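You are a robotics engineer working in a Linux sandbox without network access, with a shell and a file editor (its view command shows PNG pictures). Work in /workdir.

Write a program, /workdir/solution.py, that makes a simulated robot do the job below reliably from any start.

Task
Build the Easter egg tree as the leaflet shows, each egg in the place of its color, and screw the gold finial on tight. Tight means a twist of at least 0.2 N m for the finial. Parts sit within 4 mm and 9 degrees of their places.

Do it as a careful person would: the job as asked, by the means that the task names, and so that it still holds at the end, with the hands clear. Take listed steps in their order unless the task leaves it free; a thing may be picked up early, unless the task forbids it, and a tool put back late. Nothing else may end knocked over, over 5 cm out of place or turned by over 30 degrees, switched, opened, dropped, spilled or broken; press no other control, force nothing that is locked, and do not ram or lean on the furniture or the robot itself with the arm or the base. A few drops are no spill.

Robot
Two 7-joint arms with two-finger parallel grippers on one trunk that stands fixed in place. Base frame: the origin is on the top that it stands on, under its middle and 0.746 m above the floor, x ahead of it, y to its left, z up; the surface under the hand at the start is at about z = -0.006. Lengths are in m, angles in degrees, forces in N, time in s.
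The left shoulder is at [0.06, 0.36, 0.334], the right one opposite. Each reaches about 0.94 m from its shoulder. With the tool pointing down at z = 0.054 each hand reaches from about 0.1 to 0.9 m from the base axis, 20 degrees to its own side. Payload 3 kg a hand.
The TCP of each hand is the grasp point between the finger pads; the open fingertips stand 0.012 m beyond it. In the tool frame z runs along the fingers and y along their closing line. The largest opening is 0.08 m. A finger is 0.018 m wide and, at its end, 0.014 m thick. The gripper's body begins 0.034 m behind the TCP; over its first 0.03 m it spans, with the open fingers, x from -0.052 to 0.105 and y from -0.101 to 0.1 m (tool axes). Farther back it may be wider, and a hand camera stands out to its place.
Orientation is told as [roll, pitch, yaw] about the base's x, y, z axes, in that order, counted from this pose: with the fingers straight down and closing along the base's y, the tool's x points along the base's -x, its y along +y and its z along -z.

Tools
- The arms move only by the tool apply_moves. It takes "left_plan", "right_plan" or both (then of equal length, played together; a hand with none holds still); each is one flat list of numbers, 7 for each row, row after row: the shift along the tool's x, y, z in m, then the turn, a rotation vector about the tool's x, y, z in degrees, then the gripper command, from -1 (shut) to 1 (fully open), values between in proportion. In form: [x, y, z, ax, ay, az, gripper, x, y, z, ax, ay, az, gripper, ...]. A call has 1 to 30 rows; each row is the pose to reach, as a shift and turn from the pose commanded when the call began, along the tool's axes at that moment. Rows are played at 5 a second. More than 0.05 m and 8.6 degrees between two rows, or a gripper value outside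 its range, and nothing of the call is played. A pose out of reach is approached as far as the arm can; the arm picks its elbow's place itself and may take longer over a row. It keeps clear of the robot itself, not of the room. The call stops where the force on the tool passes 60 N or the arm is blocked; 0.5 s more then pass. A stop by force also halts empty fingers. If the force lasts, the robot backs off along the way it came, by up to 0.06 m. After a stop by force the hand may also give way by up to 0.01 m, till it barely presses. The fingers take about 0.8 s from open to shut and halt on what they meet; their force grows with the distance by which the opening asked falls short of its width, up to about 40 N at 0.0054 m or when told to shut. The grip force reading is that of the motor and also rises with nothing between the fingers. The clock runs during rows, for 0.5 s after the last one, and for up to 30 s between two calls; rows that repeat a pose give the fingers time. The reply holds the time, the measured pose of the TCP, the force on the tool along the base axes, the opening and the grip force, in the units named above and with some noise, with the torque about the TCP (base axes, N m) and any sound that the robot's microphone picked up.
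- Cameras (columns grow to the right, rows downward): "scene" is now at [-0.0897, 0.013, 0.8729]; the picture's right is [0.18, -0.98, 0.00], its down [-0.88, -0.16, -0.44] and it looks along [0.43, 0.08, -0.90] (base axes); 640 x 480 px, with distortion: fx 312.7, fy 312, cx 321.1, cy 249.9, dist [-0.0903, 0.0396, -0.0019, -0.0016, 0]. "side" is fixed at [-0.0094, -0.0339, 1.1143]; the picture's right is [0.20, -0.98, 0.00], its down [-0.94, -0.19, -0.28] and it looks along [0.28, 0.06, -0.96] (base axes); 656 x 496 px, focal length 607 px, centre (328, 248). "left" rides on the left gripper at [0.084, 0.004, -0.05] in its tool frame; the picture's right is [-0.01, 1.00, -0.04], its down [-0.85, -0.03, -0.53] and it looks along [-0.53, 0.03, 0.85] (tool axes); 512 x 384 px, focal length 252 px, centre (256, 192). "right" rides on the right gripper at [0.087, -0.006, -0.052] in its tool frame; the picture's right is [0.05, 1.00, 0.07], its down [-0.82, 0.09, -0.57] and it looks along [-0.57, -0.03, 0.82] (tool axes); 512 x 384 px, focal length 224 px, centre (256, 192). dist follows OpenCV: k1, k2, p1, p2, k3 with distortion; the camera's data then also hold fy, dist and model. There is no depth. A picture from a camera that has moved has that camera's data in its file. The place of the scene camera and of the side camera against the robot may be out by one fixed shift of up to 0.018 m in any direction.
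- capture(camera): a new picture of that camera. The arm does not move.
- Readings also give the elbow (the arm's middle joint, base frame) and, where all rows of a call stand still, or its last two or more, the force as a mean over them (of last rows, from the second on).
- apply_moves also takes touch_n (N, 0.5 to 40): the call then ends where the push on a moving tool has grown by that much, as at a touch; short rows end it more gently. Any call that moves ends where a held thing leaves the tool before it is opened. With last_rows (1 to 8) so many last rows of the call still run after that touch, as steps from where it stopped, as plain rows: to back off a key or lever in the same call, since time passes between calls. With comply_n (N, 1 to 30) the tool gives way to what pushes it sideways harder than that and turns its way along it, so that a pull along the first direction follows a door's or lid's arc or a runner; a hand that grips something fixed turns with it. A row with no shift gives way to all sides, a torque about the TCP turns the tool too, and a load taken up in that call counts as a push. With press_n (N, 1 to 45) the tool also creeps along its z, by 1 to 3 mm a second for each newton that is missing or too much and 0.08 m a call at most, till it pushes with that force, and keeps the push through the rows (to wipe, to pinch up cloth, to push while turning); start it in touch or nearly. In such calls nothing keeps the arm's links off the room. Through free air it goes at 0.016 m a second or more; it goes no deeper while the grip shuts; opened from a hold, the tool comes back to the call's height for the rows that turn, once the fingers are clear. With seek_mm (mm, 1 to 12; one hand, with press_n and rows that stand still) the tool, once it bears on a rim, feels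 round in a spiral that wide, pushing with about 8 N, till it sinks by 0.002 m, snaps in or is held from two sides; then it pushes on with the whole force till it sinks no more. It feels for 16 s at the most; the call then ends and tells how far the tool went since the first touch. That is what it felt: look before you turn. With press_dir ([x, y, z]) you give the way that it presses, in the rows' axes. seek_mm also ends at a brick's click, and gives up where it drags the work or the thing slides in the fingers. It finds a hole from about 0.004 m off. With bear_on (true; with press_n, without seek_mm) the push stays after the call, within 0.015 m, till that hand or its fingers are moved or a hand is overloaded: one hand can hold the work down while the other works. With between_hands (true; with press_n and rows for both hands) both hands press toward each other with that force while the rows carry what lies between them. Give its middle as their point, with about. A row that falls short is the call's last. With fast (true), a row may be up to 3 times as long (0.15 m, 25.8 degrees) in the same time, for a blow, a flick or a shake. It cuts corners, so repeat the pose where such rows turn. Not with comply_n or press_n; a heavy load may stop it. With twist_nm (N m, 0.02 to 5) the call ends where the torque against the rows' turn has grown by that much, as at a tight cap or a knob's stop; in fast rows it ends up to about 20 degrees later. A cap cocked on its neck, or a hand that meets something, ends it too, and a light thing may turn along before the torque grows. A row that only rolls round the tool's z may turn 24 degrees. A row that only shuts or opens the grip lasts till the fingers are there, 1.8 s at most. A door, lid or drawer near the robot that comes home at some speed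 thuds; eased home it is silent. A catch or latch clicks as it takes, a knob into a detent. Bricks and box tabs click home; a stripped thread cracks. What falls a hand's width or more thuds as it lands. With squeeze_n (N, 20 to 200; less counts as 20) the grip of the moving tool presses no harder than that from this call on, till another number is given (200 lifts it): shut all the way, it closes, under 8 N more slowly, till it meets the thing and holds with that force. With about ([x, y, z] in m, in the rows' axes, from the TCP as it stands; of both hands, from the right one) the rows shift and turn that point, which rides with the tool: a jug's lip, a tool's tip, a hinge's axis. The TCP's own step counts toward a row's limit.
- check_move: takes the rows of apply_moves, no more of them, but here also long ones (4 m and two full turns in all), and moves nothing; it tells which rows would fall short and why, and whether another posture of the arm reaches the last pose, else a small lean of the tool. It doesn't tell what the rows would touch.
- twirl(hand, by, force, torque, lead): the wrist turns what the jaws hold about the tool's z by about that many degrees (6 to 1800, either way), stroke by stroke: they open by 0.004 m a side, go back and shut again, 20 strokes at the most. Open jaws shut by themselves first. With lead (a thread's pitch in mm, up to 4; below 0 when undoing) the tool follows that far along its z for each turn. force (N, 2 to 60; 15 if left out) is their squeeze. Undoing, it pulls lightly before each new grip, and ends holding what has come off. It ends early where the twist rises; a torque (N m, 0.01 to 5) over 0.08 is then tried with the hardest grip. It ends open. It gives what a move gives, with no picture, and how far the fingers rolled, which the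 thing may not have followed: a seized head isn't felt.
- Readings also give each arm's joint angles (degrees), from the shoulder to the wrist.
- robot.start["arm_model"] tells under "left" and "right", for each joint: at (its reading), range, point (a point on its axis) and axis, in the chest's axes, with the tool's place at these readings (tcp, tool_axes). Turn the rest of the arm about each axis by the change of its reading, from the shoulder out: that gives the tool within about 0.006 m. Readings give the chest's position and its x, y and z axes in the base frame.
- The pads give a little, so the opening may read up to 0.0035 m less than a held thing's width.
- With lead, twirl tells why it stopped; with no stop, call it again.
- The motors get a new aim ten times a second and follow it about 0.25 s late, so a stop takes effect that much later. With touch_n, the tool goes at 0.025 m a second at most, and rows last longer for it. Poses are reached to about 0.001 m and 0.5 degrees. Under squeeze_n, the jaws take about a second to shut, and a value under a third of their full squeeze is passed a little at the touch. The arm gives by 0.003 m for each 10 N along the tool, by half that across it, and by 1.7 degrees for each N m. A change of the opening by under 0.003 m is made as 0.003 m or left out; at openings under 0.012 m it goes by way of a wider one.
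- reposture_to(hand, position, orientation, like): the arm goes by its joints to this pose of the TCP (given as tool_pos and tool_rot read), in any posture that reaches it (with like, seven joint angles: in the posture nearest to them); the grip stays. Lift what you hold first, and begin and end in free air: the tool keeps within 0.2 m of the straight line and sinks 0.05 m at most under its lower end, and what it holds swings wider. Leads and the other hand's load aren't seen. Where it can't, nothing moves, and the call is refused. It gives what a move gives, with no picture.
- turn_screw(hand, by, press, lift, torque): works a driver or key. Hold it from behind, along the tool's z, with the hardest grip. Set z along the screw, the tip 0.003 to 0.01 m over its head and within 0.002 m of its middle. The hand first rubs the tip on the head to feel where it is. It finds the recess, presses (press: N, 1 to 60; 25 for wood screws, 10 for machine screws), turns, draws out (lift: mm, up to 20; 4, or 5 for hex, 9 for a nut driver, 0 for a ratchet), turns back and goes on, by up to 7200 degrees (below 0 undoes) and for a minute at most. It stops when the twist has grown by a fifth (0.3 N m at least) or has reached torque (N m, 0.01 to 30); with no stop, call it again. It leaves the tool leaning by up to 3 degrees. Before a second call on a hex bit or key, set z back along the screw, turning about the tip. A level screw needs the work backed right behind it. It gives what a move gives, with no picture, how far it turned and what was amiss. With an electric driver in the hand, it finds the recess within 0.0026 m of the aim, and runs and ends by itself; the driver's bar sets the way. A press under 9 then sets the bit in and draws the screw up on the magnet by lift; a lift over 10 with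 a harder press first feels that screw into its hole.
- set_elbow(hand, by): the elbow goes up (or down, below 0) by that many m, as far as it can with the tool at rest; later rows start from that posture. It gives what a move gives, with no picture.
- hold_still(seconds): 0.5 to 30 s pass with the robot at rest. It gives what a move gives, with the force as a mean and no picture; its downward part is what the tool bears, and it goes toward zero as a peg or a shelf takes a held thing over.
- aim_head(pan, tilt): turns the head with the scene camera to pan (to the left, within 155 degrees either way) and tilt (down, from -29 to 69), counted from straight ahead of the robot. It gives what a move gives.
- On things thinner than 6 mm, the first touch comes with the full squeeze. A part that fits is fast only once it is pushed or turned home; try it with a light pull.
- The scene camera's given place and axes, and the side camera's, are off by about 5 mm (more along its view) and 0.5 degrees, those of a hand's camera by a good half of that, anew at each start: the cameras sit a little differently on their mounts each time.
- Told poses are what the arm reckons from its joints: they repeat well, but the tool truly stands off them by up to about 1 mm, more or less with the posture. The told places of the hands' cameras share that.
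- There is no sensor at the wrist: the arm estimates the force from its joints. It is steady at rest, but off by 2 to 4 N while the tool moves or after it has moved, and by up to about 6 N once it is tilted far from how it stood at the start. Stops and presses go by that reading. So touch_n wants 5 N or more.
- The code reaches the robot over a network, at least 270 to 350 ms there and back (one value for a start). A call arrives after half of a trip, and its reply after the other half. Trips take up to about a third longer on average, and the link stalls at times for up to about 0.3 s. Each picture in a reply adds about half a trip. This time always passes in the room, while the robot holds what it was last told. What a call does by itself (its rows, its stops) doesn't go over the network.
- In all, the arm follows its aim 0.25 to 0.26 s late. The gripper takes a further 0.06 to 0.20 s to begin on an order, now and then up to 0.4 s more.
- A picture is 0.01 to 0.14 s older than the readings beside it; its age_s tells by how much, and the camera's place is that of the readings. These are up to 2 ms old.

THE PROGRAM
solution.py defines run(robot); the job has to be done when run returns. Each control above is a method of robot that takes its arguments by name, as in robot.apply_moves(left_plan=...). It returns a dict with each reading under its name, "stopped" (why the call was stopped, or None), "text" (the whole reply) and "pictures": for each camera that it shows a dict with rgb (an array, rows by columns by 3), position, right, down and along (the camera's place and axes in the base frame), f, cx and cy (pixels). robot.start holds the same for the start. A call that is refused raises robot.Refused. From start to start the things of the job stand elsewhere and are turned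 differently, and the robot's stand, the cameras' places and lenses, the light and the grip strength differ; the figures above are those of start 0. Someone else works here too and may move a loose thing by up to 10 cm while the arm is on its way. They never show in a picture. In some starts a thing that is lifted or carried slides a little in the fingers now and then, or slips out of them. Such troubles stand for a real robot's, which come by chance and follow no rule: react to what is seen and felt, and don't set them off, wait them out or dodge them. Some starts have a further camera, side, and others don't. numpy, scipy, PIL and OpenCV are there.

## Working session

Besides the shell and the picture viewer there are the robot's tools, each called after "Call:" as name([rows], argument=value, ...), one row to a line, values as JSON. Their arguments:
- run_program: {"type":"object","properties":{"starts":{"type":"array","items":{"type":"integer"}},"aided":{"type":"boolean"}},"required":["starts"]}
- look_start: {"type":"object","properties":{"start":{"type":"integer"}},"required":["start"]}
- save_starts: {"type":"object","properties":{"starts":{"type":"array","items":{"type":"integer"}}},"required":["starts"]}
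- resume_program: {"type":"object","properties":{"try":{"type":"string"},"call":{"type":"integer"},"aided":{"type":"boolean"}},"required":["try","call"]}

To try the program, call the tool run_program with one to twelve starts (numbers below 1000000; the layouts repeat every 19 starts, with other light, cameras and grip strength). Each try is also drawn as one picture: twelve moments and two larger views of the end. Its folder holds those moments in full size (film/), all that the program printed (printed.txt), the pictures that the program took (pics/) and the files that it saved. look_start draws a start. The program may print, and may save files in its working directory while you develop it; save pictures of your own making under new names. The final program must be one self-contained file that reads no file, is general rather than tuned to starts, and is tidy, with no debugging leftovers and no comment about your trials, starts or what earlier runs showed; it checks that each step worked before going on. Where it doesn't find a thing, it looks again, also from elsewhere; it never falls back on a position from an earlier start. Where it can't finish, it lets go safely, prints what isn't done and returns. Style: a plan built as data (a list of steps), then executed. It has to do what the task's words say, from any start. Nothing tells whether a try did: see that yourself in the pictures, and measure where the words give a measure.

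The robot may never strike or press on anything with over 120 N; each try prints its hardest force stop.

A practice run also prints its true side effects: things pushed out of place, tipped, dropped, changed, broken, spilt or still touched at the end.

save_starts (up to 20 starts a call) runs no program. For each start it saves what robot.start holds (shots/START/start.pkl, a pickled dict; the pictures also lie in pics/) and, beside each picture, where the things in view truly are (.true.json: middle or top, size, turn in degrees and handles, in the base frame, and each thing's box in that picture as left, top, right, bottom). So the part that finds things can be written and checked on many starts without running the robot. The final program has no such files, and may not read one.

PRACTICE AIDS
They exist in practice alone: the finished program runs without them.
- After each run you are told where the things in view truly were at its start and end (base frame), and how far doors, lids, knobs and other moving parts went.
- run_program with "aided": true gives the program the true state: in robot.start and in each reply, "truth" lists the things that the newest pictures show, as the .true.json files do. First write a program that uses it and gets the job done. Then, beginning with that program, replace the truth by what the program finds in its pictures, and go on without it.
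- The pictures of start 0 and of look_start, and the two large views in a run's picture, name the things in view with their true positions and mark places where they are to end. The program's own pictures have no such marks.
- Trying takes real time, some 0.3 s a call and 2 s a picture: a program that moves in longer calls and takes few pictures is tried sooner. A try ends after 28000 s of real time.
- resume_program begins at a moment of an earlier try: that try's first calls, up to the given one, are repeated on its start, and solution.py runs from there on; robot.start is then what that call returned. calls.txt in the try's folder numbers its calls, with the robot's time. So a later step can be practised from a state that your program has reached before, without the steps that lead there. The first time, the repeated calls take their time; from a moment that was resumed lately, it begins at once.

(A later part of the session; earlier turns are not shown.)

```bash
cd /workdir && cat src/p7_hands.py
```

```text
# ---------------------------------------------------------------- choosing how to take and to put

@dataclass(eq=False)
class Goal:
    """Where a thing is to be let go, and from how far above it comes down."""
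    pose: Pose
    rise: float
    on_tree: bool = False
    rigid: bool = False  # whether a round thing has to keep its turn about its own axis
    costs: dict = field(default_factory=dict)

    def seats(self, shape, hold):
        """The tool's poses that bring a held shape here."""
        if shape.kind == "branch":
            return [self.pose @ Pose(turn(EZ, yaw)) @ hold.inv for yaw in (0, 180)]
        if self.rigid:
            return [self.pose @ hold.inv]
        yaws = range(0, 360, 15) if self.pose.z[2] > 0.9 else heading(self.pose.z) + np.array([0, 180])
        leans = (0,) if self.on_tree or angle_between(hold.z, -EZ) < 25 else (0, 8, 16)
        return [self.tool(shape, hold, tool_axes(yaw), lean) for yaw in yaws for lean in leans]

    def tool(self, shape, hold, near, lean=20):
        """The tool's pose, turned least from the axes near, that brings a held shape here. On the ground it may lean."""
        if shape.kind == "branch" or self.rigid:
            return min(self.seats(shape, hold), key=Pose(near).angle_to)
        R = swing(near @ hold.z, self.pose.z) @ near
        if self.on_tree:
            return Pose(R, self.pose.p - R @ hold.p)
        R = Pose(R).toward(Pose(near), lean / max(Pose(R).angle_to(Pose(near)), lean, 1)).R
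        return Pose(R, self.pose.p + (shape.depth_below(R @ hold.R) - shape.depth_below(self.pose.R)) * EZ - R @ hold.p)


@dataclass
class Way:
    """Poses for the tool to go through, the last being where the fingers shut or open."""
    arm: Arm
    path: list
    opening: float
    width: float
    onward: list = field(default_factory=list)
    posture: np.ndarray = None


def grips(shape, pose, anyhow):
    """(cost, tool pose, width between the fingers) for each way of gripping a shape; anyhow adds those unfit for mounting it."""
    if shape.kind == "branch":
        return branch_grips(shape, pose, anyhow)
    width, waist = 2 * shape.radius, pose(shape.waist * EZ)
    if pose.z[2] > 0.95:
        found = [(lift / 6, Pose(tool_axes(yaw, tilt), waist + lift * MM * EZ), width)
                 for yaw in range(0, 360, 15) for tilt in range(-30, 61, 10) for lift in (2, 5.5)]
    else:
        found = [((lift + along) / 8, Pose(tool_axes(yaw, tilt), waist + (lift * EZ + along * pose.z) * MM), width)
                 for yaw in (heading(pose.z), heading(-pose.z)) for tilt in range(-35, 61, 5)
                 for lift in (1.5, 3.5, 5.5) for along in (0, 5)]
    return found + (skew_grips(shape, pose) if anyhow else [])


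def branch_grips(shape, pose, anyhow):
    """Grips across a branch's bar or a round end, or from any side on a peg."""
    (radius, _, top), (bar, end, peg) = shape.peg, shape.radius * np.array([1.13, 1.75, 0.37])
    spots = [(out / 0.08, out, bar) for out in np.arange(0.026, radius - 0.02, 0.007)] + [(3 if anyhow else 9, radius, end)]
    leans = [(cost, tool_axes(180, tilt)) for cost, tilt in ((0.4, 0), (0.1, -10), (0.1, -20), (1.2, -30), (1, -40))]
    leans += [(0.5, tool_axes(0, tilt)) for tilt in (40, 50, 60) if anyhow]
    found = [(cost + more + lift / 8, Pose(axes, (out, 0, lift * MM)), width)
             for cost, out, width in spots for more, axes in leans for lift in (2, 5, 8, 10)]
    if anyhow and pose.z[2] > 0:
        found += [(8, Pose(tool_axes(yaw), (radius, 0, top + 13.5 * MM)), peg) for yaw in range(0, 360, 30)]
    up = turn(EX, 0 if pose.z[2] > 0 else 180)
    return [(cost, pose @ Pose(up @ turn(EZ, side)) @ grip, width) for cost, grip, width in found for side in (0, 180)]


def skew_grips(shape, pose):
    """Grips of a round shape from any side, for where there is little room."""
    skin, found = pose(shape.skin), []
    for skew, roll in itertools.product(range(0, 180, 15), (0, -12, 12)):
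        frame = turn(EZ, heading(pose.z) + skew) @ turn(EX, roll)
        across = skin @ frame[:, 1]
        middle = np.mean([skin[np.abs(across - end) < 1.5 * MM].mean(0) for end in (across.min(), across.max())], axis=0)
        askew = min(1, 2 * abs(frame[:, 1] @ pose.z))
        for flip, tilt in itertools.product((0, 180), range(-30, 71, 10)):
            R = frame @ tool_axes(flip, tilt)
            for lift, back in (0.5, 0), (3, 0), (5.5, 0), (2, 6.5):
                cost = abs(roll) / 6 + (1 + 2 * askew) * (1 + lift / 8 + back / 4)
                found.append((cost, Pose(R, middle + (lift * EZ - back * R[:, 2]) * MM), round(np.ptp(across), 3)))
    return found


def crowding(gaps, least, ample):
    """The cost of clearances: none where they are ample, endless below the least."""
    return np.where(gaps < least, np.inf, 2.5 * np.maximum(0, 1 - gaps / ample) ** 2).sum(-1)


class Planner:
    LEAST, AMPLE = np.array([3, 0]) * MM, np.array([22, 8]) * MM  # round the hand's body and round the fingers
    HARD = 8  # the cost from which a way counts as cramped

    def __init__(self, bench, arms, reserved=NO_BALLS):
        self.bench, self.arms, self.reserved = bench, arms, reserved

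    def best_way(self, thing, options, paths, sequel=None):
        """The cheapest Way among (cost, arm, last pose, width) options.

        paths gives the (cost, path, onward poses, load) that lead to a last pose, and sequel the cost of what comes after.
        """
        around = self.bench.obstacles([thing], ground=False) + Obstacles(balls=[self.reserved])
        ground, sifted = self.bench.ground(), []
        spare = 0 if thing.state == "held" else 0.8 * MM
        least = self.LEAST + spare
        for arm, width in {(option[1], option[3]): None for option in options}:
            costs, poses = zip(*[(cost, pose) for cost, whose, pose, wide in options if whose is arm and wide == width])
            R, p = stacked(poses)
            costs = costs + arm.misgivings(R, p)
            under_body = arm.hand.body_gap(R, p, ground) - MM
            for extra, opening in (0, width + 14 * MM), (0.7, width + 6.5 * MM):
                high = np.nonzero(np.minimum(under_body, arm.hand.finger_gap(R, p, ground, opening)) > 0.5 * MM + spare)[0]
                if len(high):
                    tight = crowding(arm.hand_gaps(R[high], p[high], around, opening)[:, :2], least, self.AMPLE)
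                    sifted += [(costs[k] + extra + more, arm, poses[k], opening, width) for k, more in zip(high, tight)]

        def look_ahead(arm, last, _, width):
            return sequel(arm, last, width) if sequel else 0, None

        def judge(arm, last, opening, width):
            for cost, path, onward, load in paths(arm, last):
                gaps = arm.hand_gaps(*stacked(densify(path + onward, 0.012)), around, opening, load)
                if (gaps[:, :2] >= least).all() and gaps[:, 2].min() >= min(gaps[-1, 2], 0) - MM:
                    found = arm.posture_for(path + onward, around + ground)
                    there = arm.hand_gaps(*stacked([last]), around, opening)[0]
                    cost += np.subtract(*crowding(np.array([gaps.min(0), there])[:, :2], least, self.AMPLE))
                    return found and (cost + found[0], Way(arm, path, opening, width, onward, found[1]))
            return None

        return cheapest(sifted, look_ahead, judge)

    def to_take(self, thing, goal=None, pose=None, arms=None, yaw=0.0):
        """(cost, Way) for taking a thing so that it can be put at the goal, or be turned by yaw where it is; or None."""
        pose = pose or thing.pose

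        def paths(arm, grip):
            load = placed(grip.inv @ pose, thing.shape.balls) if thing.state != "built" else NO_BALLS
            for cost, lift, away in (0, 14, -grip.z), (0.2, 14, EZ), (1, 2, unit(-grip.z * (1, 1, 0.02))):
                path = [grip.shifted(lift * MM * EZ + 0.055 * away), grip.shifted(lift * MM * EZ), grip]
                yield cost, path, [tool.turned_about(pose.p, turn(EZ, yaw)) for tool in path[::-1] if yaw], load

        def cost_to_put(arm, grip, width, exact=False):
            hold = grip.inv @ pose
            along = hold.inv.p[0 if thing.kind == "branch" else 2]
            key = arm.side, round(abs(along) / 0.004), *np.round(20 * (hold.R.ravel() if goal.rigid else hold.z))
            if exact or key not in goal.costs:
                goal.costs[key] = (self.to_put(arm, thing, hold, width, goal) or (np.inf,))[0]
            return goal.costs[key]

        ways = grips(thing.shape, pose, anyhow=not (goal and goal.on_tree))
        if goal and not goal.rigid:
            ways = [way for way in ways if abs(way[1].y @ pose.z) < 0.24]
        if not ways:
            return None
        tools, itself = stacked([way[1] for way in ways]), Obstacles(balls=[placed(pose, thing.shape.balls)])
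        options = [(cost + 0.3 * arm.parked, arm, grip, width) for arm in arms or self.arms
                   for (cost, grip, width), gap in zip(ways, arm.hand.body_gap(*tools, itself)) if gap > 3 * MM]
        while True:
            found = self.best_way(thing, options, paths, goal and cost_to_put)
            if not (found and goal) or np.isfinite(cost_to_put(found[1].arm, found[1].path[-1], found[1].width, exact=True)):
                return found

    def to_put(self, arm, thing, hold, width, goal):
        """(cost, Way) for putting a held thing at the goal, or None."""
        def paths(arm, seat):
            above = seat.shifted(goal.rise * EZ)
            for cost, away in (0, -seat.z), (0.5, EZ):
                looks = [above.shifted(0.05 * away + aside * seat.y) for aside in ((0.022, -0.018) if goal.on_tree else (0,))]
                yield cost, [*looks, above, seat], [seat.shifted(0.06 * away)], NO_BALLS

        options = []
        for seat in goal.seats(thing.shape, hold):
            tilt = np.degrees(np.arctan2(seat.x[2], -seat.z[2]))
            liked, allowed = {"egg": (30, 75), "bead": (0, 36), "finial": (0, 3), "branch": (-15, 40)}[thing.kind]
            if not goal.on_tree or abs(tilt - liked) < allowed:
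                lean = angle_between(seat.R @ hold.z, goal.pose.z)
                options.append((abs(tilt - liked) / 25 if goal.on_tree else abs(tilt) / 60 + lean / 10, arm, seat, width))
        return self.best_way(thing, options, paths)

    def free_spots(self, thing, count=8, shunned=NO_BALLS):
        """Places on the mat or the table with room round them, the best first."""
        bench = self.bench
        points = lattice(bench.mat, (-0.28, -0.44), (0.15, 0.44), 0.015).reshape(-1, 3)
        points[:, 2] = bench.floor(points)
        around = bench.obstacles([thing], ground=False) + Obstacles(balls=[swollen(fixed_parts(self.arms), 0.08), shunned])
        flat = np.ptp(bench.floor(points[:, None] + 0.03 * circle(8)), axis=1) == 0
        points = points[flat & (around.gap(points + 0.008 * EZ) > 0.022) & (length(points - bench.stand.pose.p) > 0.2)]
        off_mat = 1.5 if thing.kind == "bead" else 0.3  # a bead hardly shows on the bare table
        cost = (length(points - thing.pose.p) + 2 * np.abs(points[:, 1]) + off_mat * (points[:, 2] < bench.mat.p[2])
                - 30 * np.minimum(around.gap(points + 0.05 * EZ), 0.08))
        points, chosen = points[np.argsort(cost)], []
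        while len(points) and len(chosen) < count:
            chosen.append(points[0])
            points = points[length(points - points[0]) > 0.07]
        return chosen

    def has_room(self, thing, pose):
        balls = placed(pose, thing.shape.balls)
        around, under = (obstacles.gap(balls[:, :3]) - balls[:, 3]
                         for obstacles in (self.bench.obstacles([thing], ground=False), self.bench.ground()))
        return around.min() > 3 * MM and under.min() > -3 * MM

    def to_set_aside(self, thing, goal, shunned):
        """A Way to take a thing and a Goal on free ground, from where it is easier to bring to the goal; or None."""
        def standing_up():
            for spot, yaw in itertools.product(spots, (90, 0, 45, 135) if thing.kind == "branch" else (0,)):
                standing = resting(thing.shape, spot, turn(EZ, yaw))
                if self.has_room(thing, standing.pose) and self.to_take(thing, goal, standing.pose):
                    if found := self.to_take(thing, standing):
                        yield *found, standing

        def as_it_lies():
            for spot, yaw in itertools.product(spots[:4], range(0, 360, 60)):
                lying = resting(thing.shape, spot, turn(EZ, yaw) @ thing.pose.R, rigid=True)
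                later = self.to_take(thing, resting(thing.shape, spot, np.eye(3)), lying.pose)
                if later and later[0] < self.HARD and (found := self.to_take(thing, lying)):
                    yield found[0] + 2, found[1], lying

        spots = self.free_spots(thing, shunned=shunned)
        choices = list(itertools.islice(standing_up(), 1))
        if not thing.upright and not (choices and choices[0][0] < self.HARD):
            choices += itertools.islice(as_it_lies(), 1)
        return min(choices, key=lambda choice: choice[0])[1:] if choices else None


def resting(shape, spot, R, rigid=False):
    return Goal(Pose(R, spot + shape.depth_below(R) * EZ), 14 * MM, rigid=rigid)


# ---------------------------------------------------------------- taking and putting

class Handler:
    """Moves one thing at a time, and knows how to get the hand clear at any moment."""

    SQUEEZE = {"branch": 40, "bead": 30, "egg": 30, "finial": 30}
    NUDGES = np.vstack([np.zeros((2, 3)), 1.3 * MM * circle(5), 2.4 * MM * circle(7)])

    def __init__(self, eyes, planner):
        self.eyes, self.finder, self.planner = eyes, eyes.finder, planner
        self.arm = self.way = self.thing = self.hold = self.width = self.lay = None
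        self.way_out = []

    def follow(self, arm, thing, path):
        """Looks at the thing that is to be taken, and carries the path over to where it is seen."""
        before, picture = thing.pose, self.eyes.capture(arm)
        self.finder.check_neighbours(thing, picture)
        if not self.finder.look_again(thing, picture) or length(thing.pose.p - before.p) > 7 * MM:
            raise Trouble(f"the {thing.name} is not where it was")
        if self.eyes.bench.having("lost"):
            raise Trouble("something nearby is not where it was")
        axis = 0 if thing.kind == "branch" else 2
        yaw = heading(thing.pose.R[:, axis]) - heading(before.R[:, axis]) if abs(before.R[2, axis]) < 0.9 else 0
        return [pose.turned_about(before.p, turn(EZ, yaw)).shifted(thing.pose.p - before.p) for pose in path]

    def take(self, thing, way):
        self.arm = arm = way.arm
        self.way = way
        arm.open_to(way.opening)
        arm.travel(way.posture)
        path = self.follow(arm, thing, way.path)
        for k in 1, 2:
            self.way_out = path[:k][::-1]
            if arm.feel(path[k], touch=8) and length(arm.tool.p - path[2].p) > 2 * MM:
                thing.state = "lost"
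                raise Trouble(f"the hand met something on its way to the {thing.name}")
        path = self.follow(arm, thing, path)
        arm.trim(path[2])
        arm.shut(self.SQUEEZE[thing.kind])
        if not -5 * MM < arm.width - way.width < 2.5 * MM:
            thing.state = "lost"
            arm.open_to(way.opening)
            raise Trouble(f"the fingers did not close on the {thing.name}")
        hold = arm.tool.inv @ thing.pose
        if hold.angle_to(squared(thing.shape, hold)) < 11:
            hold = squared(thing.shape, hold)
        self.thing, self.width, self.lay, thing.state = thing, way.width, thing.pose, "held"
        self.set_hold(hold)
        self.withdraw()

    def set_hold(self, hold):
        self.hold, self.arm.load = hold, placed(hold, self.thing.shape.balls)

    def withdraw(self):
        poses, self.way_out = self.way_out, []
        if poses:
            self.arm.move(*poses, step=0.014)

    def look_past_load(self):
        """A picture, after measuring in it how the held thing sits now."""
        arm, thing = self.arm, self.thing
        picture = self.eyes.capture(arm)
        thing.pose = arm.tool @ self.hold
        if not self.finder.in_hand(thing, picture, arm.tool):
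            print(f"The {thing.name} is hard to make out in the hand.")
        self.set_hold(arm.tool.inv @ thing.pose)
        return picture

    def approach(self, goal, sight):
        """Brings the held thing near the goal, which sight corrects from the pictures. Gives the Way and the true seat."""
        arm, thing = self.arm, self.thing
        for _ in range(4):
            found = self.planner.to_put(arm, thing, self.hold, self.width, goal)
            if not found:
                break
            self.way = way = found[1]
            arm.travel(way.posture)
            pictures = []
            for k, pose in enumerate(way.path[:-2]):
                if k:
                    arm.move(pose)
                pictures.append(self.look_past_load())
            if sight:
                goal.pose = sight(pictures)
            seat = goal.tool(thing.shape, self.hold, way.path[-1].R)
            if seat.angle_to(way.path[-1]) < 4 and length(seat.p - way.path[-1].p) < 4 * MM:
                return way, seat
        raise Trouble(f"the {thing.name} cannot be put down as it sits in the hand")

    def lower(self, goal, sight=None, slack=3 * MM, tries=1):
        """Lowers the held thing till it bears, at most slack above the goal. Gives the Way."""
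        arm = self.arm
        for nudge in self.NUDGES[:tries]:
            way, seat = self.approach(goal, sight)
            above = seat.shifted(nudge + goal.rise * EZ)
            self.way_out = [above, way.path[-3]]
            arm.move(above.shifted(5 * MM * EZ), above, step=0.014)
            arm.trim(above)
            heights = [goal.rise - 18 * MM, 0] if self.thing.kind == "branch" and goal.on_tree else [0]
            if all(self.sinks(goal, seat, height, slack) for height in heights):
                return way
            self.withdraw()
        raise Trouble(f"the {self.thing.name} does not go down to its place")

    def sinks(self, goal, seat, height, slack):
        """Feels down to a height over the seat; tells whether the hand got there and the thing went along."""
        arm, thing, before = self.arm, self.thing, self.hold
        depth = arm.tool.p[2] - seat.p[2] - height + 2 * MM
        touch, step = 8 if thing.kind == "branch" else 6, 0.005 if goal.rise > 0.03 else 0.002
        arm.feel(arm.aim.shifted(-depth * EZ), touch, step)
        thing.pose = arm.tool @ before
        if arm.tool.p[2] - seat.p[2] - height > slack:
            return False
        if goal.on_tree:
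            self.look_past_load()
        return (arm.tool.R @ (self.hold.p - before.p))[2] < slack + MM and angle_between(self.hold.z, before.z) < 12

    def let_go(self, way, state):
        arm, thing = self.arm, self.thing
        self.thing, self.way, thing.state, arm.load = None, None, state, NO_BALLS
        self.way_out = [arm.aim.shifted(way.onward[0].p - way.path[-1].p)]
        arm.open_to(way.opening)
        self.withdraw()

    def put_down(self, goal):
        """Sets the held thing on the ground, and sees how it has come to rest."""
        thing = self.thing
        self.let_go(self.lower(goal, slack=6 * MM), "lost")
        picture = self.eyes.capture(self.arm)
        found = self.finder.recognise(thing.shape, goal.pose(thing.shape.waist * EZ), [picture], thing.colour) \
            if thing.kind != "branch" else self.finder.fit(thing, [picture], leeway(3, 3))
        if found.support > 0.5:
            thing.pose, thing.state = found.pose, "loose"
        self.eyes.search()

    def set_aside(self, thing, goal=None):
        """Moves a thing to where it is easier to take, or else one of the things that hem it in."""
        room = 0.12 + thing.shape.reach
        near = [other for other in self.eyes.bench.having("loose")
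                if other is not thing and other.kind != "branch" and length(other.pose.p - thing.pose.p) < room]
        near.sort(key=lambda other: length(other.pose.p - thing.pose.p))
        for moved, later, shunned in [(thing, goal, NO_BALLS), *((other, None, [(*thing.pose.p, room)]) for other in near)]:
            found = self.planner.to_take(moved) and self.planner.to_set_aside(moved, later, shunned)
            if found:
                self.take(moved, found[0])
                return self.put_down(found[1])
            if thing.doubt():
                break
        raise Trouble(f"the {thing.name} cannot be taken as it seems to lie")

    def fetch(self, things, goal):
        """Takes whichever of these things is easiest to bring to the goal, moving it first if need be."""
        for _ in range(6):
            loose = [thing for thing in things if thing.state == "loose"]
            ways = [(*found, thing) for thing in loose if (found := self.planner.to_take(thing, goal))]
            if ways:
                _, way, thing = min(ways, key=lambda entry: entry[0])
                return self.take(thing, way)
            if not loose:
                for thing in set(things) & set(self.eyes.bench.having("gone")):
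                    thing.state = "lost"
                raise Trouble("the part for it is not to be found")
            self.set_aside(min(loose, key=lambda thing: (self.planner.to_take(thing) or (99,))[0] - 2 * thing.upright), goal)
        raise Trouble("the part does not come to stand so that it can be taken")

    def blame(self):
        """Notes the way on which the trouble arose, so that another one is preferred next time."""
        if self.way:
            self.way.arm.failures.append(self.way.path[-1])
        self.way = None

    def get_clear(self):
        """Backs the hand out from wherever it is, and sets down what it still holds."""
        thing = self.thing
        try:
            self.withdraw()
            if thing and len(self.arm.load):
                self.put_down(self.nearest_rest())
        finally:
            if self.thing and not len(self.arm.load):
                self.thing, thing.state, thing.pose = None, "lost", self.arm.tool @ self.hold

    def nearest_rest(self):
        """A Goal on free ground for the held thing: standing, or else as it lay, or else as it hangs under the hand."""
        thing, spots = self.thing, self.planner.free_spots(self.thing, 14)
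        options = [(rank / 3, resting(thing.shape, spot, np.eye(3))) for rank, spot in enumerate(spots)]
        options += [(cost + rank / 3, resting(thing.shape, spot, turn(EZ, yaw) @ R, rigid=True))
                    for cost, R in ((3, self.lay.R), (12, DOWN @ self.hold.R))
                    for rank, spot in enumerate(spots) for yaw in range(0, 360, 45)]

        def judge(goal):
            found = self.planner.has_room(thing, goal.pose) and self.planner.to_put(self.arm, thing, self.hold, self.width, goal)
            return found and (found[0], goal)

        best = cheapest(options, judge, near_enough=2.5)
        if not best:
            raise Trouble(f"there is no room to set the {thing.name} down")
        return best[1]

    def give_up(self):
        """Lowers what the hand still holds, just where it is, till it bears; and lets go."""
        if self.thing:
            arm, above = self.arm, self.arm.aim
            arm.feel(above.shifted((self.eyes.bench.floor(above.p) - above.p[2]) * EZ))
            self.let_go(Way(arm, [arm.aim], self.width + 14 * MM, self.width, [above]), "lost")


class Screwing:
    """Turns a finial that the hand holds on its stud, stroke by stroke."""

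    LEAD = 1.25 * MM / 360
    FREE, TIGHT, HARDEST = 0.15, 0.3, 0.75  # N m; tight is more than is asked, since the readings are rough
    FEWEST, MOST = 2.5 * 360, 8 * 360  # degrees after which a well started thread comes tight
    PULL, PULLS = 16, 10  # degrees of a slow stroke, and how many of them draw the stack together
    DRAGS = (-0.5, 0.5, 1.5, 2.5)  # degrees by which each branch is set ahead, as tightening drags it round on the stand

    def __init__(self, arm, centre):
        self.arm, self.centre, self.height, self.width = arm, centre, arm.tool.p[2], arm.width
        self.turned = 0.0

    def grip_again(self, sense, room):
        """Shuts the fingers, after rolling them back if the wrist has less room than that."""
        arm = self.arm
        sunk = np.clip(self.turned * self.LEAD, 0, 7 * MM)
        centred = Pose(swing(arm.aim.z, -EZ) @ arm.aim.R, (*self.centre[:2], self.height - sunk))
        if length(centred.p - arm.aim.p) > 0.3 * MM or centred.angle_to(arm.aim) > 0.3:
            arm.play([centred])
        if arm.roll_room(sense) < room:
            arm.roll(self.centre, -sense * arm.roll_room(-sense))
        arm.shut(200)
        if abs(arm.width - self.width) > 3 * MM:
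            raise Trouble("the finial has left the stud")

    def stroke(self, degrees, **options):
        self.turned += self.arm.roll(self.centre, degrees, degrees * self.LEAD, **options)

    def release(self):
        """Opens the fingers, and gives the twist that they bore."""
        bearing = self.arm.twist()
        self.arm.open_to(self.width + 12 * MM)
        return bearing - self.arm.twist()

    def pull(self):
        """A short slow stroke, no harder than is good for the thread. Gives its twist, read at rest; the fingers end open."""
        idle = self.arm.twist()
        for _ in range(4):
            if self.arm.twist() - idle < self.HARDEST:
                self.stroke(self.PULL / 4)
        return self.release()

    def tighten(self):
        """Tells whether the finial has run down its thread and come tight. It is spun for as long as it runs freely."""
        twists = [0.0]
        while len(twists) < 45 and self.turned < self.MOST:
            if len(twists) > 1:
                self.grip_again(1, self.PULL if twists[-1] > self.FREE else 120)
            if twists[-1] <= self.FREE:
                self.stroke(self.arm.roll_room(1), twist_nm=self.TIGHT)
            twists.append(self.pull())
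            drawn = sum(twist > self.FREE for twist in twists[-self.PULLS - 2:]) >= self.PULLS
            firm = twists[-1] > self.TIGHT or min(twists[-6:]) > 0.8 * self.TIGHT
            if drawn and firm or twists[-2] > self.FREE and twists[-1] > self.HARDEST:
                print(f"The finial takes {twists[-1]:.2f} N m after {self.turned / 360:.1f} turns.")
                return self.turned > self.FEWEST
        return False

    def undo(self):
        """Turns the finial off its thread again. The fingers end shut on it."""
        self.turned = min(self.turned, 6 * 360)
        while self.turned > -90:
            self.release()
            self.grip_again(-1, 120)
            self.stroke(-self.arm.roll_room(-1))
```

```bash
cd /workdir && cat src/p5_bench.py; cat dev/g2.py; cat dev/grain.py
```

```text
# ---------------------------------------------------------------- the bench

WHITE, WOOD, GOLD = np.zeros(2), 0.13 * level(36)[:2], 0.3 * level(46)[:2]


@dataclass(eq=False)
class Thing:
    name: str
    shape: Shape
    colour: np.ndarray = None
    pose: Pose = None
    state: str = "lost"  # or "loose", "held", "built", "gone"
    doubted_at: np.ndarray = None

    @property
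    def kind(self):
        return self.shape.kind

    @property
    def upright(self):
        return self.pose.z[2] > 0.95

    def balls(self):
        return placed(self.pose, self.shape.balls)

    def doubt(self, even_again=False):
        """Has it looked for anew, unless that was done at this very spot before. Tells whether it now counts as lost."""
        if even_again or self.doubted_at is None or length(self.pose.p - self.doubted_at) > 4 * MM:
            self.state, self.doubted_at = "lost", self.pose.p
        return self.state == "lost"


class Bench:
    """What is known of the work place. The furniture is kept clear of by its distance from the mat."""

    SHEET = np.array([0.42, 0.30])
    TABLE = np.array([(-0.44, -0.61), (0.395, 0.62)])

    def __init__(self, kit, mat):
        self.sheet = mat @ Pose(turn(EY, -60) @ turn(EZ, -90), (0.183, 0, -0.004))
        self.things = []
        self.surveyed = False
        self.lay_out(kit, mat)

    def lay_out(self, kit, mat):
        self.kit, self.mat, self.half_mat = kit, mat, np.array(Kit.MAT) * kit.mm * (0.5, 0.5, 1)
        self.stand = Thing("stand", kit.stand, pose=mat @ Pose(p=35 * kit.mm * EX), state="built")

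    def ground(self):
        half = self.half_mat
        plates = [Box((-0.13, side * 0.26, -0.03), (0.14, side * 0.46, 0)) for side in (-1, 1)]
        return Obstacles([Box((-1, -1, -1), (1, 2, -half[2]), self.mat), Box(-half, half * (1, 1, 0), self.mat), *plates])

    def furniture(self):
        mm, (_, right), (far, _) = self.kit.mm, *self.TABLE
        boxes = [Box(low, high, self.mat) for low, high in (
            ((far, -1, -1), (1, 2, 2)), ((-1, -1, -1), (1, right, 2)),
            ((far - 0.225, -1, 0.645), (1, 2, 2)), ((far - 0.095, -1, 0.545), (1, 2, 2)))]
        doubt = 0 if self.surveyed else 0.02
        wide, high = self.SHEET * (0.5, 1) + (2 * doubt, 0)
        boxes.append(Box((-wide, -0.004, -0.12), (wide, high, doubt), self.sheet))
        rim = [(-wide, 0, -0.003), (-wide, high, -0.003), (wide, high, -0.003), (wide, 0, -0.003)]
        balls = [placed(self.sheet, chain(a, b, 0.005, 0.01)) for a, b in zip(rim, rim[1:])]
        holders = [chain((-85, y, 6), (145, y, 6), 6, 7) for y in (205, 287)]
        holders += [(-115, y, 5, 6) for y in (-105, -35, 35, 105)]
        holders += [(x, y, 6, 4.5) for x in (23, 102) for y in (-182, -246, -310, -374)]
        return Obstacles(boxes, balls + [placed(self.mat, np.vstack(holders) * mm)])

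    def having(self, *states):
        return [thing for thing in [self.stand, *self.things] if thing.state in states]

    def balls(self, without=()):
        return np.vstack([NO_BALLS] + [thing.balls() for thing in self.having("loose", "built") if thing not in without])

    def obstacles(self, without=(), ground=True):
        found = self.furniture() + Obstacles(balls=[self.balls(without)]) + (self.ground() if ground else Obstacles())
        if not self.surveyed:
            found += Obstacles(balls=[swollen(self.stand.balls(), 0.02)])
        if not self.surveyed or self.having("lost"):
            found += Obstacles([Box((-1, -1, -1), (1, 1, 0.05), self.mat)])
        return found

    def floor(self, points):
        """The height of the mat or the table under each point."""
        half = self.half_mat
        return self.mat.p[2] - half[2] * (np.abs(self.mat.local(points)[..., :2]) > half[:2]).any(-1)

    def move_tree(self, shift=0.0, yaw=0.0):
        post = self.stand.pose.p
        for thing in self.having("built"):
            thing.pose = thing.pose.turned_about(post, turn(EZ, yaw)).shifted(shift)


# ---------------------------------------------------------------- telling what the pictures show

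class Finder:
    """Finds and measures things in pictures, and keeps the bench's record up to date."""

    SURE = 0.38  # the support from which a thing counts as seen

    def __init__(self, bench, robot_balls):
        self.bench, self.robot_balls = bench, robot_balls

    def hiders(self, without=()):
        return np.vstack([self.robot_balls, self.bench.balls(without)])

    def views_of(self, point, pictures, without=(), count=4):
        """The nearest of the pictures that have a point in plain view."""
        hiders, point = self.hiders(without), point[None]
        clear = [picture for picture in pictures
                 if picture.sees(picture.project(point))[0] and not hidden_by(hiders, picture.pose.p, point)[0]]
        return sorted(clear, key=lambda picture: length(picture.pose.p - point[0]))[:count]

    def fit(self, thing, pictures, spread, guess=None, pivot=None):
        return fit(thing.shape, guess or thing.pose, pictures, spread, thing.colour, self.hiders([thing]), pivot)

    def measure_mat(self, pictures):
        """Gives the kit its size, and the mat and the stand their places; tells whether that worked."""
        bench = self.bench
        colour = np.median(tint(blend(pictures, lattice(bench.mat, (-0.12, -0.35), (0.12, 0.35), 0.01))[0]), axis=(0, 1))
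        best, kit = Fit(bench.mat), bench.kit
        for scale in (0.96, 0.92, 1.0, 1.04, 0.88):
            found = best
            for spread in leeway((12, 12, 6), (0, 0, 1), 0.02), leeway(3, (0, 0, 0.4), 0.006):
                found = fit(Kit(scale).mat, found.pose, pictures, spread, colour)
                scale *= found.stretch
            if found.support > best.support:
                best, kit = found, Kit(scale)
        bench.lay_out(kit, best.pose)
        stand = self.fit(bench.stand, pictures, leeway((4, 4, 2), 0))
        bench.mat.p[2], bench.stand.pose = stand.pose.p[2], stand.pose
        return min(best.support, stand.support) > self.SURE

    def read_leaflet(self, pictures):
        """From the view from above: for each branch, its heading and the colours at its two ends. None if unread."""
        sheet, cell, drawn_at, shrink = self.bench.sheet, 0.8 * MM, np.array([0.103, 0.047]), 0.284 * MM
        low = drawn_at - (0.13, 0.06)
        colours, _ = blend(self.views_of(sheet((*drawn_at, 0)), pictures, count=5), lattice(sheet, low, 2 * drawn_at - low, cell))
        colours = cv2.GaussianBlur(colours, (0, 0), 1.5)
        tints, cells = tint(colours / np.percentile(colours, 80)), np.indices(colours.shape[:2]).transpose(1, 2, 0)
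        vivid = np.minimum(length(tints), 0.15)

        def shown(image, offsets):
            return np.array([resample(image, (cells + offset[:2] * shrink / cell)[..., ::-1], cv2.INTER_LINEAR,
                                      cv2.BORDER_CONSTANT) for offset in offsets])

        between = np.vstack([circle(4, phase) for phase in (0.35, 0.5, 0.65)])
        disc = shown(colours.mean(-1), between * 88).mean(0) - shown(colours.mean(-1), between * 68).mean(0)
        middle = np.unravel_index(np.argmax(disc), disc.shape)
        if disc[middle] < 0.3 * np.percentile(colours, 80):
            return None
        self.bench.sheet = sheet.shifted(sheet.x * (low[0] + middle[0] * cell - drawn_at[0]))
        layouts = [[first + 90 * (k % 2) for k in range(len(Kit.PEG_RADII))] for first in (0, 90)]
        dots = [[end * radius * level(yaw) for radius, yaw in zip(Kit.PEG_RADII, yaws) for end in (1, -1)] for yaws in layouts]
        clearness = [shown(vivid, offsets)[:, middle[0], middle[1]] for offsets in dots]
        best = int(np.argmax(np.mean(clearness, axis=1)))
        if clearness[best].min() < 0.05:
            return None
        return list(zip(layouts[best], shown(tints, dots[best])[:, middle[0], middle[1]].reshape(-1, 2, 2)))

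    def round_spots(self, pictures, height):
        """(centre, pictures of it, tint) for each round outline that no known thing accounts for."""
        bench, radius = self.bench, self.bench.kit.bead.radius
        centres = lattice(bench.mat, *bench.TABLE, 2.5 * MM)
        centres[..., 2] = bench.floor(centres) + height * bench.kit.mm
        score = roundness(pictures, centres, radius)
        peaks = (score == cv2.dilate(score, np.ones((13, 13)))) & (score > 0.15)
        found = centres[peaks][np.argsort(-score[peaks])]
        unknown = Obstacles(balls=[bench.balls()]).gap(found) > 0.4 * radius
        found = found[unknown & (box_gap(bench.furniture().boxes, found) > -0.015)]
        views = [self.views_of(centre, pictures) for centre in found[:60]]
        return [(centre, seen, ball_colour(seen, centre, radius)) for centre, seen in zip(found, views) if seen]

    def recognise(self, shape, centre, views, colour, without=()):
        """The way of standing or lying in which a round shape fits best at a spot."""
        hiders = self.hiders(without)

        def lying(yaw, lean):
            guess = Pose(turn(EZ, yaw) @ turn(EY, lean), centre) @ Pose(p=-shape.waist * EZ)
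            return fit(shape, guess, views, leeway((3, 3, 2), (10, 10, 20)), colour, hiders)

        standing = max((fit(shape, Pose(p=centre + shift - shape.waist * EZ), views, leeway((3, 3, 2.5), 0), colour, hiders)
                        for shift in (0, *6 * MM * circle(5))), key=Fit.evidence)
        best = max((lying(yaw, 95) for yaw in range(0, 180 if shape.kind == "bead" else 360, 45)), key=Fit.evidence)
        best = max(best, lying(0, 0), *(lying(heading(best.pose.z) + flip, 60) for flip in (0, 180)), key=Fit.evidence)
        if abs(best.pose.z[2]) > 0.8 and standing.evidence() > 0.6 * best.evidence():
            return standing
        return max(standing, best, key=Fit.evidence)

    def find_branches(self, spots, pictures):
        """A branch shows as white round ends and a white round middle. Its pegs are faint; in doubt they point up."""
        ends = [centre for centre, _, colour in spots if length(colour) < 0.06]
        for thing in [thing for thing in self.bench.having("lost") if thing.kind == "branch"]:
            radius, fits = thing.shape.peg[0], []
            for a, b in itertools.combinations(ends, 2):
                spans = ((a + b) / 2, 2 * radius), (a, radius), (b, radius)
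                for middle in [middle for middle, span in spans if abs(length(b - a) - span) < 8 * MM]:
                    guess = Pose(turn(EZ, heading(b - a)) @ turn(EY, angle_between(b - a, EZ) - 90), middle)
                    bar, views = guess(np.linspace(-radius * EX, radius * EX, 16)), self.views_of(middle, pictures, count=5)
                    if views and np.mean(length(tint(blend(views, bar)[0])) < 0.05) > 0.7:
                        fits += [self.fit(thing, views, leeway((3, 3, 5), (6, 3, 2)), guess @ Pose(turn(EX, roll)), guess)
                                 for roll in (0, 180)]
            found = max(fits, key=lambda one: one.evidence() + 3 * one.pose.z[2], default=None)
            if found and found.support > self.SURE + 0.1:
                thing.pose, thing.state = found.pose, "loose"

    def find_round_things(self, spots):
        things = [thing for thing in self.bench.things if thing.kind != "branch"]
        lost = [thing for thing in things if thing.state == "lost"]
        taken, wanted = Obstacles(balls=[self.bench.balls()]), list(lost)
        merits, fits, furniture = np.zeros((len(lost), len(spots))), {}, self.bench.furniture()
        for k, (centre, views, colour) in enumerate(spots):
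            alike = [thing for thing in things
                     if hue_gap(thing.colour, colour) < 28 and length(colour) > 0.3 * length(thing.colour)]
            afloat = (taken + furniture + self.bench.ground()).gap(centre[None])[0] > 24 * MM
            if not set(alike) & set(wanted) or taken.gap(centre[None])[0] < 6 * MM or afloat:
                continue
            fits[k] = {shape: self.recognise(shape, centre, views, colour) for shape in {thing.shape for thing in alike}}
            shape, best = max(fits[k].items(), key=lambda pair: pair[1].evidence())
            in_furniture = (box_gap(furniture.boxes, best.pose(shape.balls[:, :3])) - shape.balls[:, 3]).min() < -6 * MM
            if best.support > self.SURE and best.evidence() > 12 and not in_furniture:
                taken += Obstacles(balls=[placed(best.pose, shape.balls)])
                match = next((thing for thing in wanted if thing in alike and thing.shape is shape), None)
                wanted = [thing for thing in wanted if thing is not match]
                evidence = np.array([fits[k][thing.shape].evidence() if thing in alike else 0 for thing in lost])
                merits[:, k] = evidence * (evidence > 0.6 * best.evidence()) * evidence / best.evidence()
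        for row, k in zip(*linear_sum_assignment(-merits)):
            if merits[row, k] > 0:
                thing, found = lost[row], fits[k][lost[row].shape]
                thing.pose = found.pose
                if found.evidence() > 25 and np.sum(found.by_view > self.SURE) > 1:
                    thing.state, thing.colour = "loose", spots[k][2]

    def find_lost(self, pictures, heights=(16,)):
        """Looks for all lost things in these pictures, their middles so many mm above the floor."""
        spots = []
        for height in heights:
            if self.bench.having("lost"):
                spots.append(self.round_spots(pictures, height))
                self.find_branches(sum(spots, []), pictures)
                self.find_round_things(spots[-1])
        return not self.bench.having("lost")

    def look_again(self, thing, picture):
        """Measures a loose thing anew; it is lost if the picture shows its place without it. Tells whether it is still there."""
        degrees = 1 if thing.kind == "branch" else 0 if thing.upright else (0.7, 0.7, 3)
        found = max((self.fit(thing, [picture], leeway((mm, mm, 0.8), degrees)) for mm in (3, 1)), key=Fit.evidence)
        if found.support > self.SURE:
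            thing.pose = found.pose
        elif found.count > 20:
            thing.doubt(even_again=found.support < self.SURE / 2)
        return thing.state == "loose"

    def check_neighbours(self, thing, picture):
        """Notices when things near this one are no longer where they were."""
        for other in self.bench.having("loose"):
            near = other is not thing and length(other.pose.p - picture.pose.p) < 0.25
            if near and self.views_of(other.pose.p, [picture], [other]):
                found = self.fit(other, [picture], leeway(2, 1))
                if found.count > 40 and found.support < 0.25:
                    other.state = "lost"

    def in_hand(self, thing, picture, tool):
        """Measures how a thing sits in the fingers, and blanks it out of the picture. Tells whether it was made out."""
        pivot = Pose(tool.R, tool.p if thing.kind == "branch" else thing.pose(thing.shape.waist * EZ))
        colour = None if thing.kind == "branch" else thing.colour
        found = fit(thing.shape, thing.pose, [picture], leeway((1, 0.3, 0.7), (0.4, 0.7, 0.4)), colour, pivot=pivot)
        degrees, pitches = (2, 7, 2), (-42, -21, 0, 21, 42)
        if thing.kind == "branch":
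            degrees, pitches = (1, 4, 0.5), (-26, -16, -6, 0, 6, 16)
        elif thing.kind != "bead" and angle_between(thing.pose.z, picture.pose.p - pivot.p) < 25:
            degrees, pitches = 0.5, (0,)  # seen from its tip, it shows nothing of how it is turned
        guesses = [thing.pose.turned_about(pivot.p, turn(tool.y, pitch)).shifted(tool.R @ (x, 0, z) * MM)
                   for pitch in pitches for x, z in ((0, 0), (5, 0), (-5, 0), (0, 5))]
        guesses.append(tool @ squared(thing.shape, tool.inv @ thing.pose))
        fits = [fit(thing.shape, guess, [picture], leeway((2.5, 0.4, 2.5), degrees), colour, pivot=pivot) for guess in guesses]
        better = [slid for slid in fits if slid.support - found.support > 0.05 + min(slid.pose.angle_to(thing.pose), 24) / 200]
        found = max(better, key=Fit.evidence, default=found)
        if found.support > self.SURE:
            thing.pose = found.pose
        for _, piece in thing.shape.pieces:
            points = thing.pose(piece)
            picture.cover(points[picture.pose.local(points)[:, 2] > 0.01])
        return found.support > self.SURE
from dev.grain import *
def polar(bench,at):
    mm=bench.kit.mm; r=np.arange(24,69,0.7); c=circle(720)
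    return at+(r[:,None,None]*c+np.interp(r,(16.8,70.9),(34,23.4))[:,None,None]*EZ)*mm
def grain(bench,P,at):
    pts=polar(bench,at); tot=np.zeros(pts.shape[:2]); W=tot.copy()
    for p in P:
        uv=p.project(pts); rgb=p.sample(uv); d=length(pts-p.pose.p); steep=(p.pose.p[2]-pts[...,2])/d
        ok=p.sees(uv)&(rgb[...,2]<0.55*rgb[...,0])&(rgb[...,1]<0.72*rgb[...,0])&(steep>0.45)&(d<0.4)&(rgb[...,0]>25)
        ok=cv2.erode(cv2.medianBlur(ok.astype(np.uint8),5),np.ones((7,11),np.uint8)).astype(np.float32)
        if ok.sum()<500: continue
        g=np.log(rgb[...,0]+rgb[...,1]+5); blur=lambda x,s:cv2.GaussianBlur(x,(0,0),s*1.6,sigmaY=s)
        h=np.clip(g-blur(g*ok,3)/(blur(ok,3)+1e-6),-0.06,0.06); w=ok*(steep*0.25/d)**2
        tot+=h*w; W+=w
    return tot/(W+0.5)
out=[]
for run in sys.argv[2:]:
    bench,F,P=setup(run); at=bench.stand.pose.p
    last=P[-3:]; end=max((F.fit(bench.stand,last,leeway((4,4,0.3),0),bench.stand.pose.shifted(s)) for s in (0*EX,*0.008*circle(6))),key=Fit.evidence).pose.p
    a,b=grain(bench,P[:45],at),grain(bench,P[-52:],end)
    c=np.array([(np.roll(a,k,1)*b).sum() for k in range(-180,181)])/np.sqrt((a*a).sum()*(b*b).sum()); k=np.argmax(c)
    print(run,'stand turned %.1f'%((k-180)/2),'corr %.2f'%c[k],'next %.2f'%c[np.abs(np.arange(361)-k)>10].max(),'moved',(end-at)*1000,flush=True)
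    out+= [a,b]
cv2.imwrite(sys.argv[1],np.clip(128+np.vstack(out)*3000,0,255).astype(np.uint8))
from dev.meas import *
def setup(run):
    d=json.load(open('/workdir/runs/%s/pics/001_scene.json'%run)); d['rgb']=cv2.imread('/workdir/runs/%s/pics/001_scene.png'%run)[...,::-1]
    kit=Kit(0.96); mat,_=locate_mat(Picture(d,told_camera(d),'scene'),np.array(Kit.MAT[:2])*kit.mm)
    bench=Bench(kit,mat); P=pics(run,2,9999)
    N=sorted(int(os.path.basename(f).split('_')[0]) for f in glob.glob('/workdir/runs/%s/pics/*_[lr]*.json'%run)); N=[n for n in N if n>=2]
    c,_,bench.sheet=calibrate(P[:25],bench.sheet,bench.SHEET)
    for p,n in zip(P,N): p.pose=p.pose.nudged(c[p.name]); p.n=n
    F=Finder(bench,NO_BALLS); F.measure_mat(P[:25]); return bench,F,P
def top(bench,p,at):
    mm=bench.kit.mm; pts=lattice(Pose(bench.mat.R,at),(-0.14,-0.14),(0.14,0.14),0.0009); r=length(pts-at)/mm
    pts[...,2]+=np.interp(r,(16.8,70.9),(34,23.4))*mm
    return p.sample(p.project(pts))[::-1,::-1]
if __name__=='__main__':
    run=sys.argv[1]; bench,F,P=setup(run); at=bench.stand.pose.p; end=np.r_[np.array(END[run][8])*MM,at[2]]
    print(at,end)
    for p in P[25:]:
        a,b=(F.fit(bench.stand,[p],leeway(0.7,0),Pose(bench.mat.R,x)) for x in (at,end))
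        if max(a.count,b.count)>60: print(p.n,p.name[0],'%.2f/%.2f'%(a.support,b.support),end='; ')
```

```bash
cd /workdir && ls runs | tail -30; ls runs/052_start18 runs/052_start18/film; cat runs/052_start18/printed.txt
```

```text
040_start64
040_start65
040_start80
040_start81
040_start83
049_start100
049_start101
049_start102
049_start103
049_start76
049_start99
050_start100
050_start76
050_start82
050_start84
050_start96
050_start97
051_start10
051_start11
051_start12
051_start13
051_start9
052_start14
052_start15
052_start16
052_start17
052_start18
054_start16
054_start18
055_start18
runs/052_start18:
calls.txt
film
film.png
pics
printed.txt
solution.py

runs/052_start18/film:
00_0s.png
01_42s.png
02_78s.png
03_163s.png
04_253s.png
05_390s.png
06_540s.png
07_743s.png
08_944s.png
09_1163s.png
10_1360s.png
11_1682s.png
To screw the finial on tight: the tree is not where it was.
To screw the finial on tight: the finial is not where it was.
To screw the finial on tight: the fingers did not close on the finial.
The finial takes 1.00 N m after 5.5 turns.
The tree is built and its finial is tight.
```

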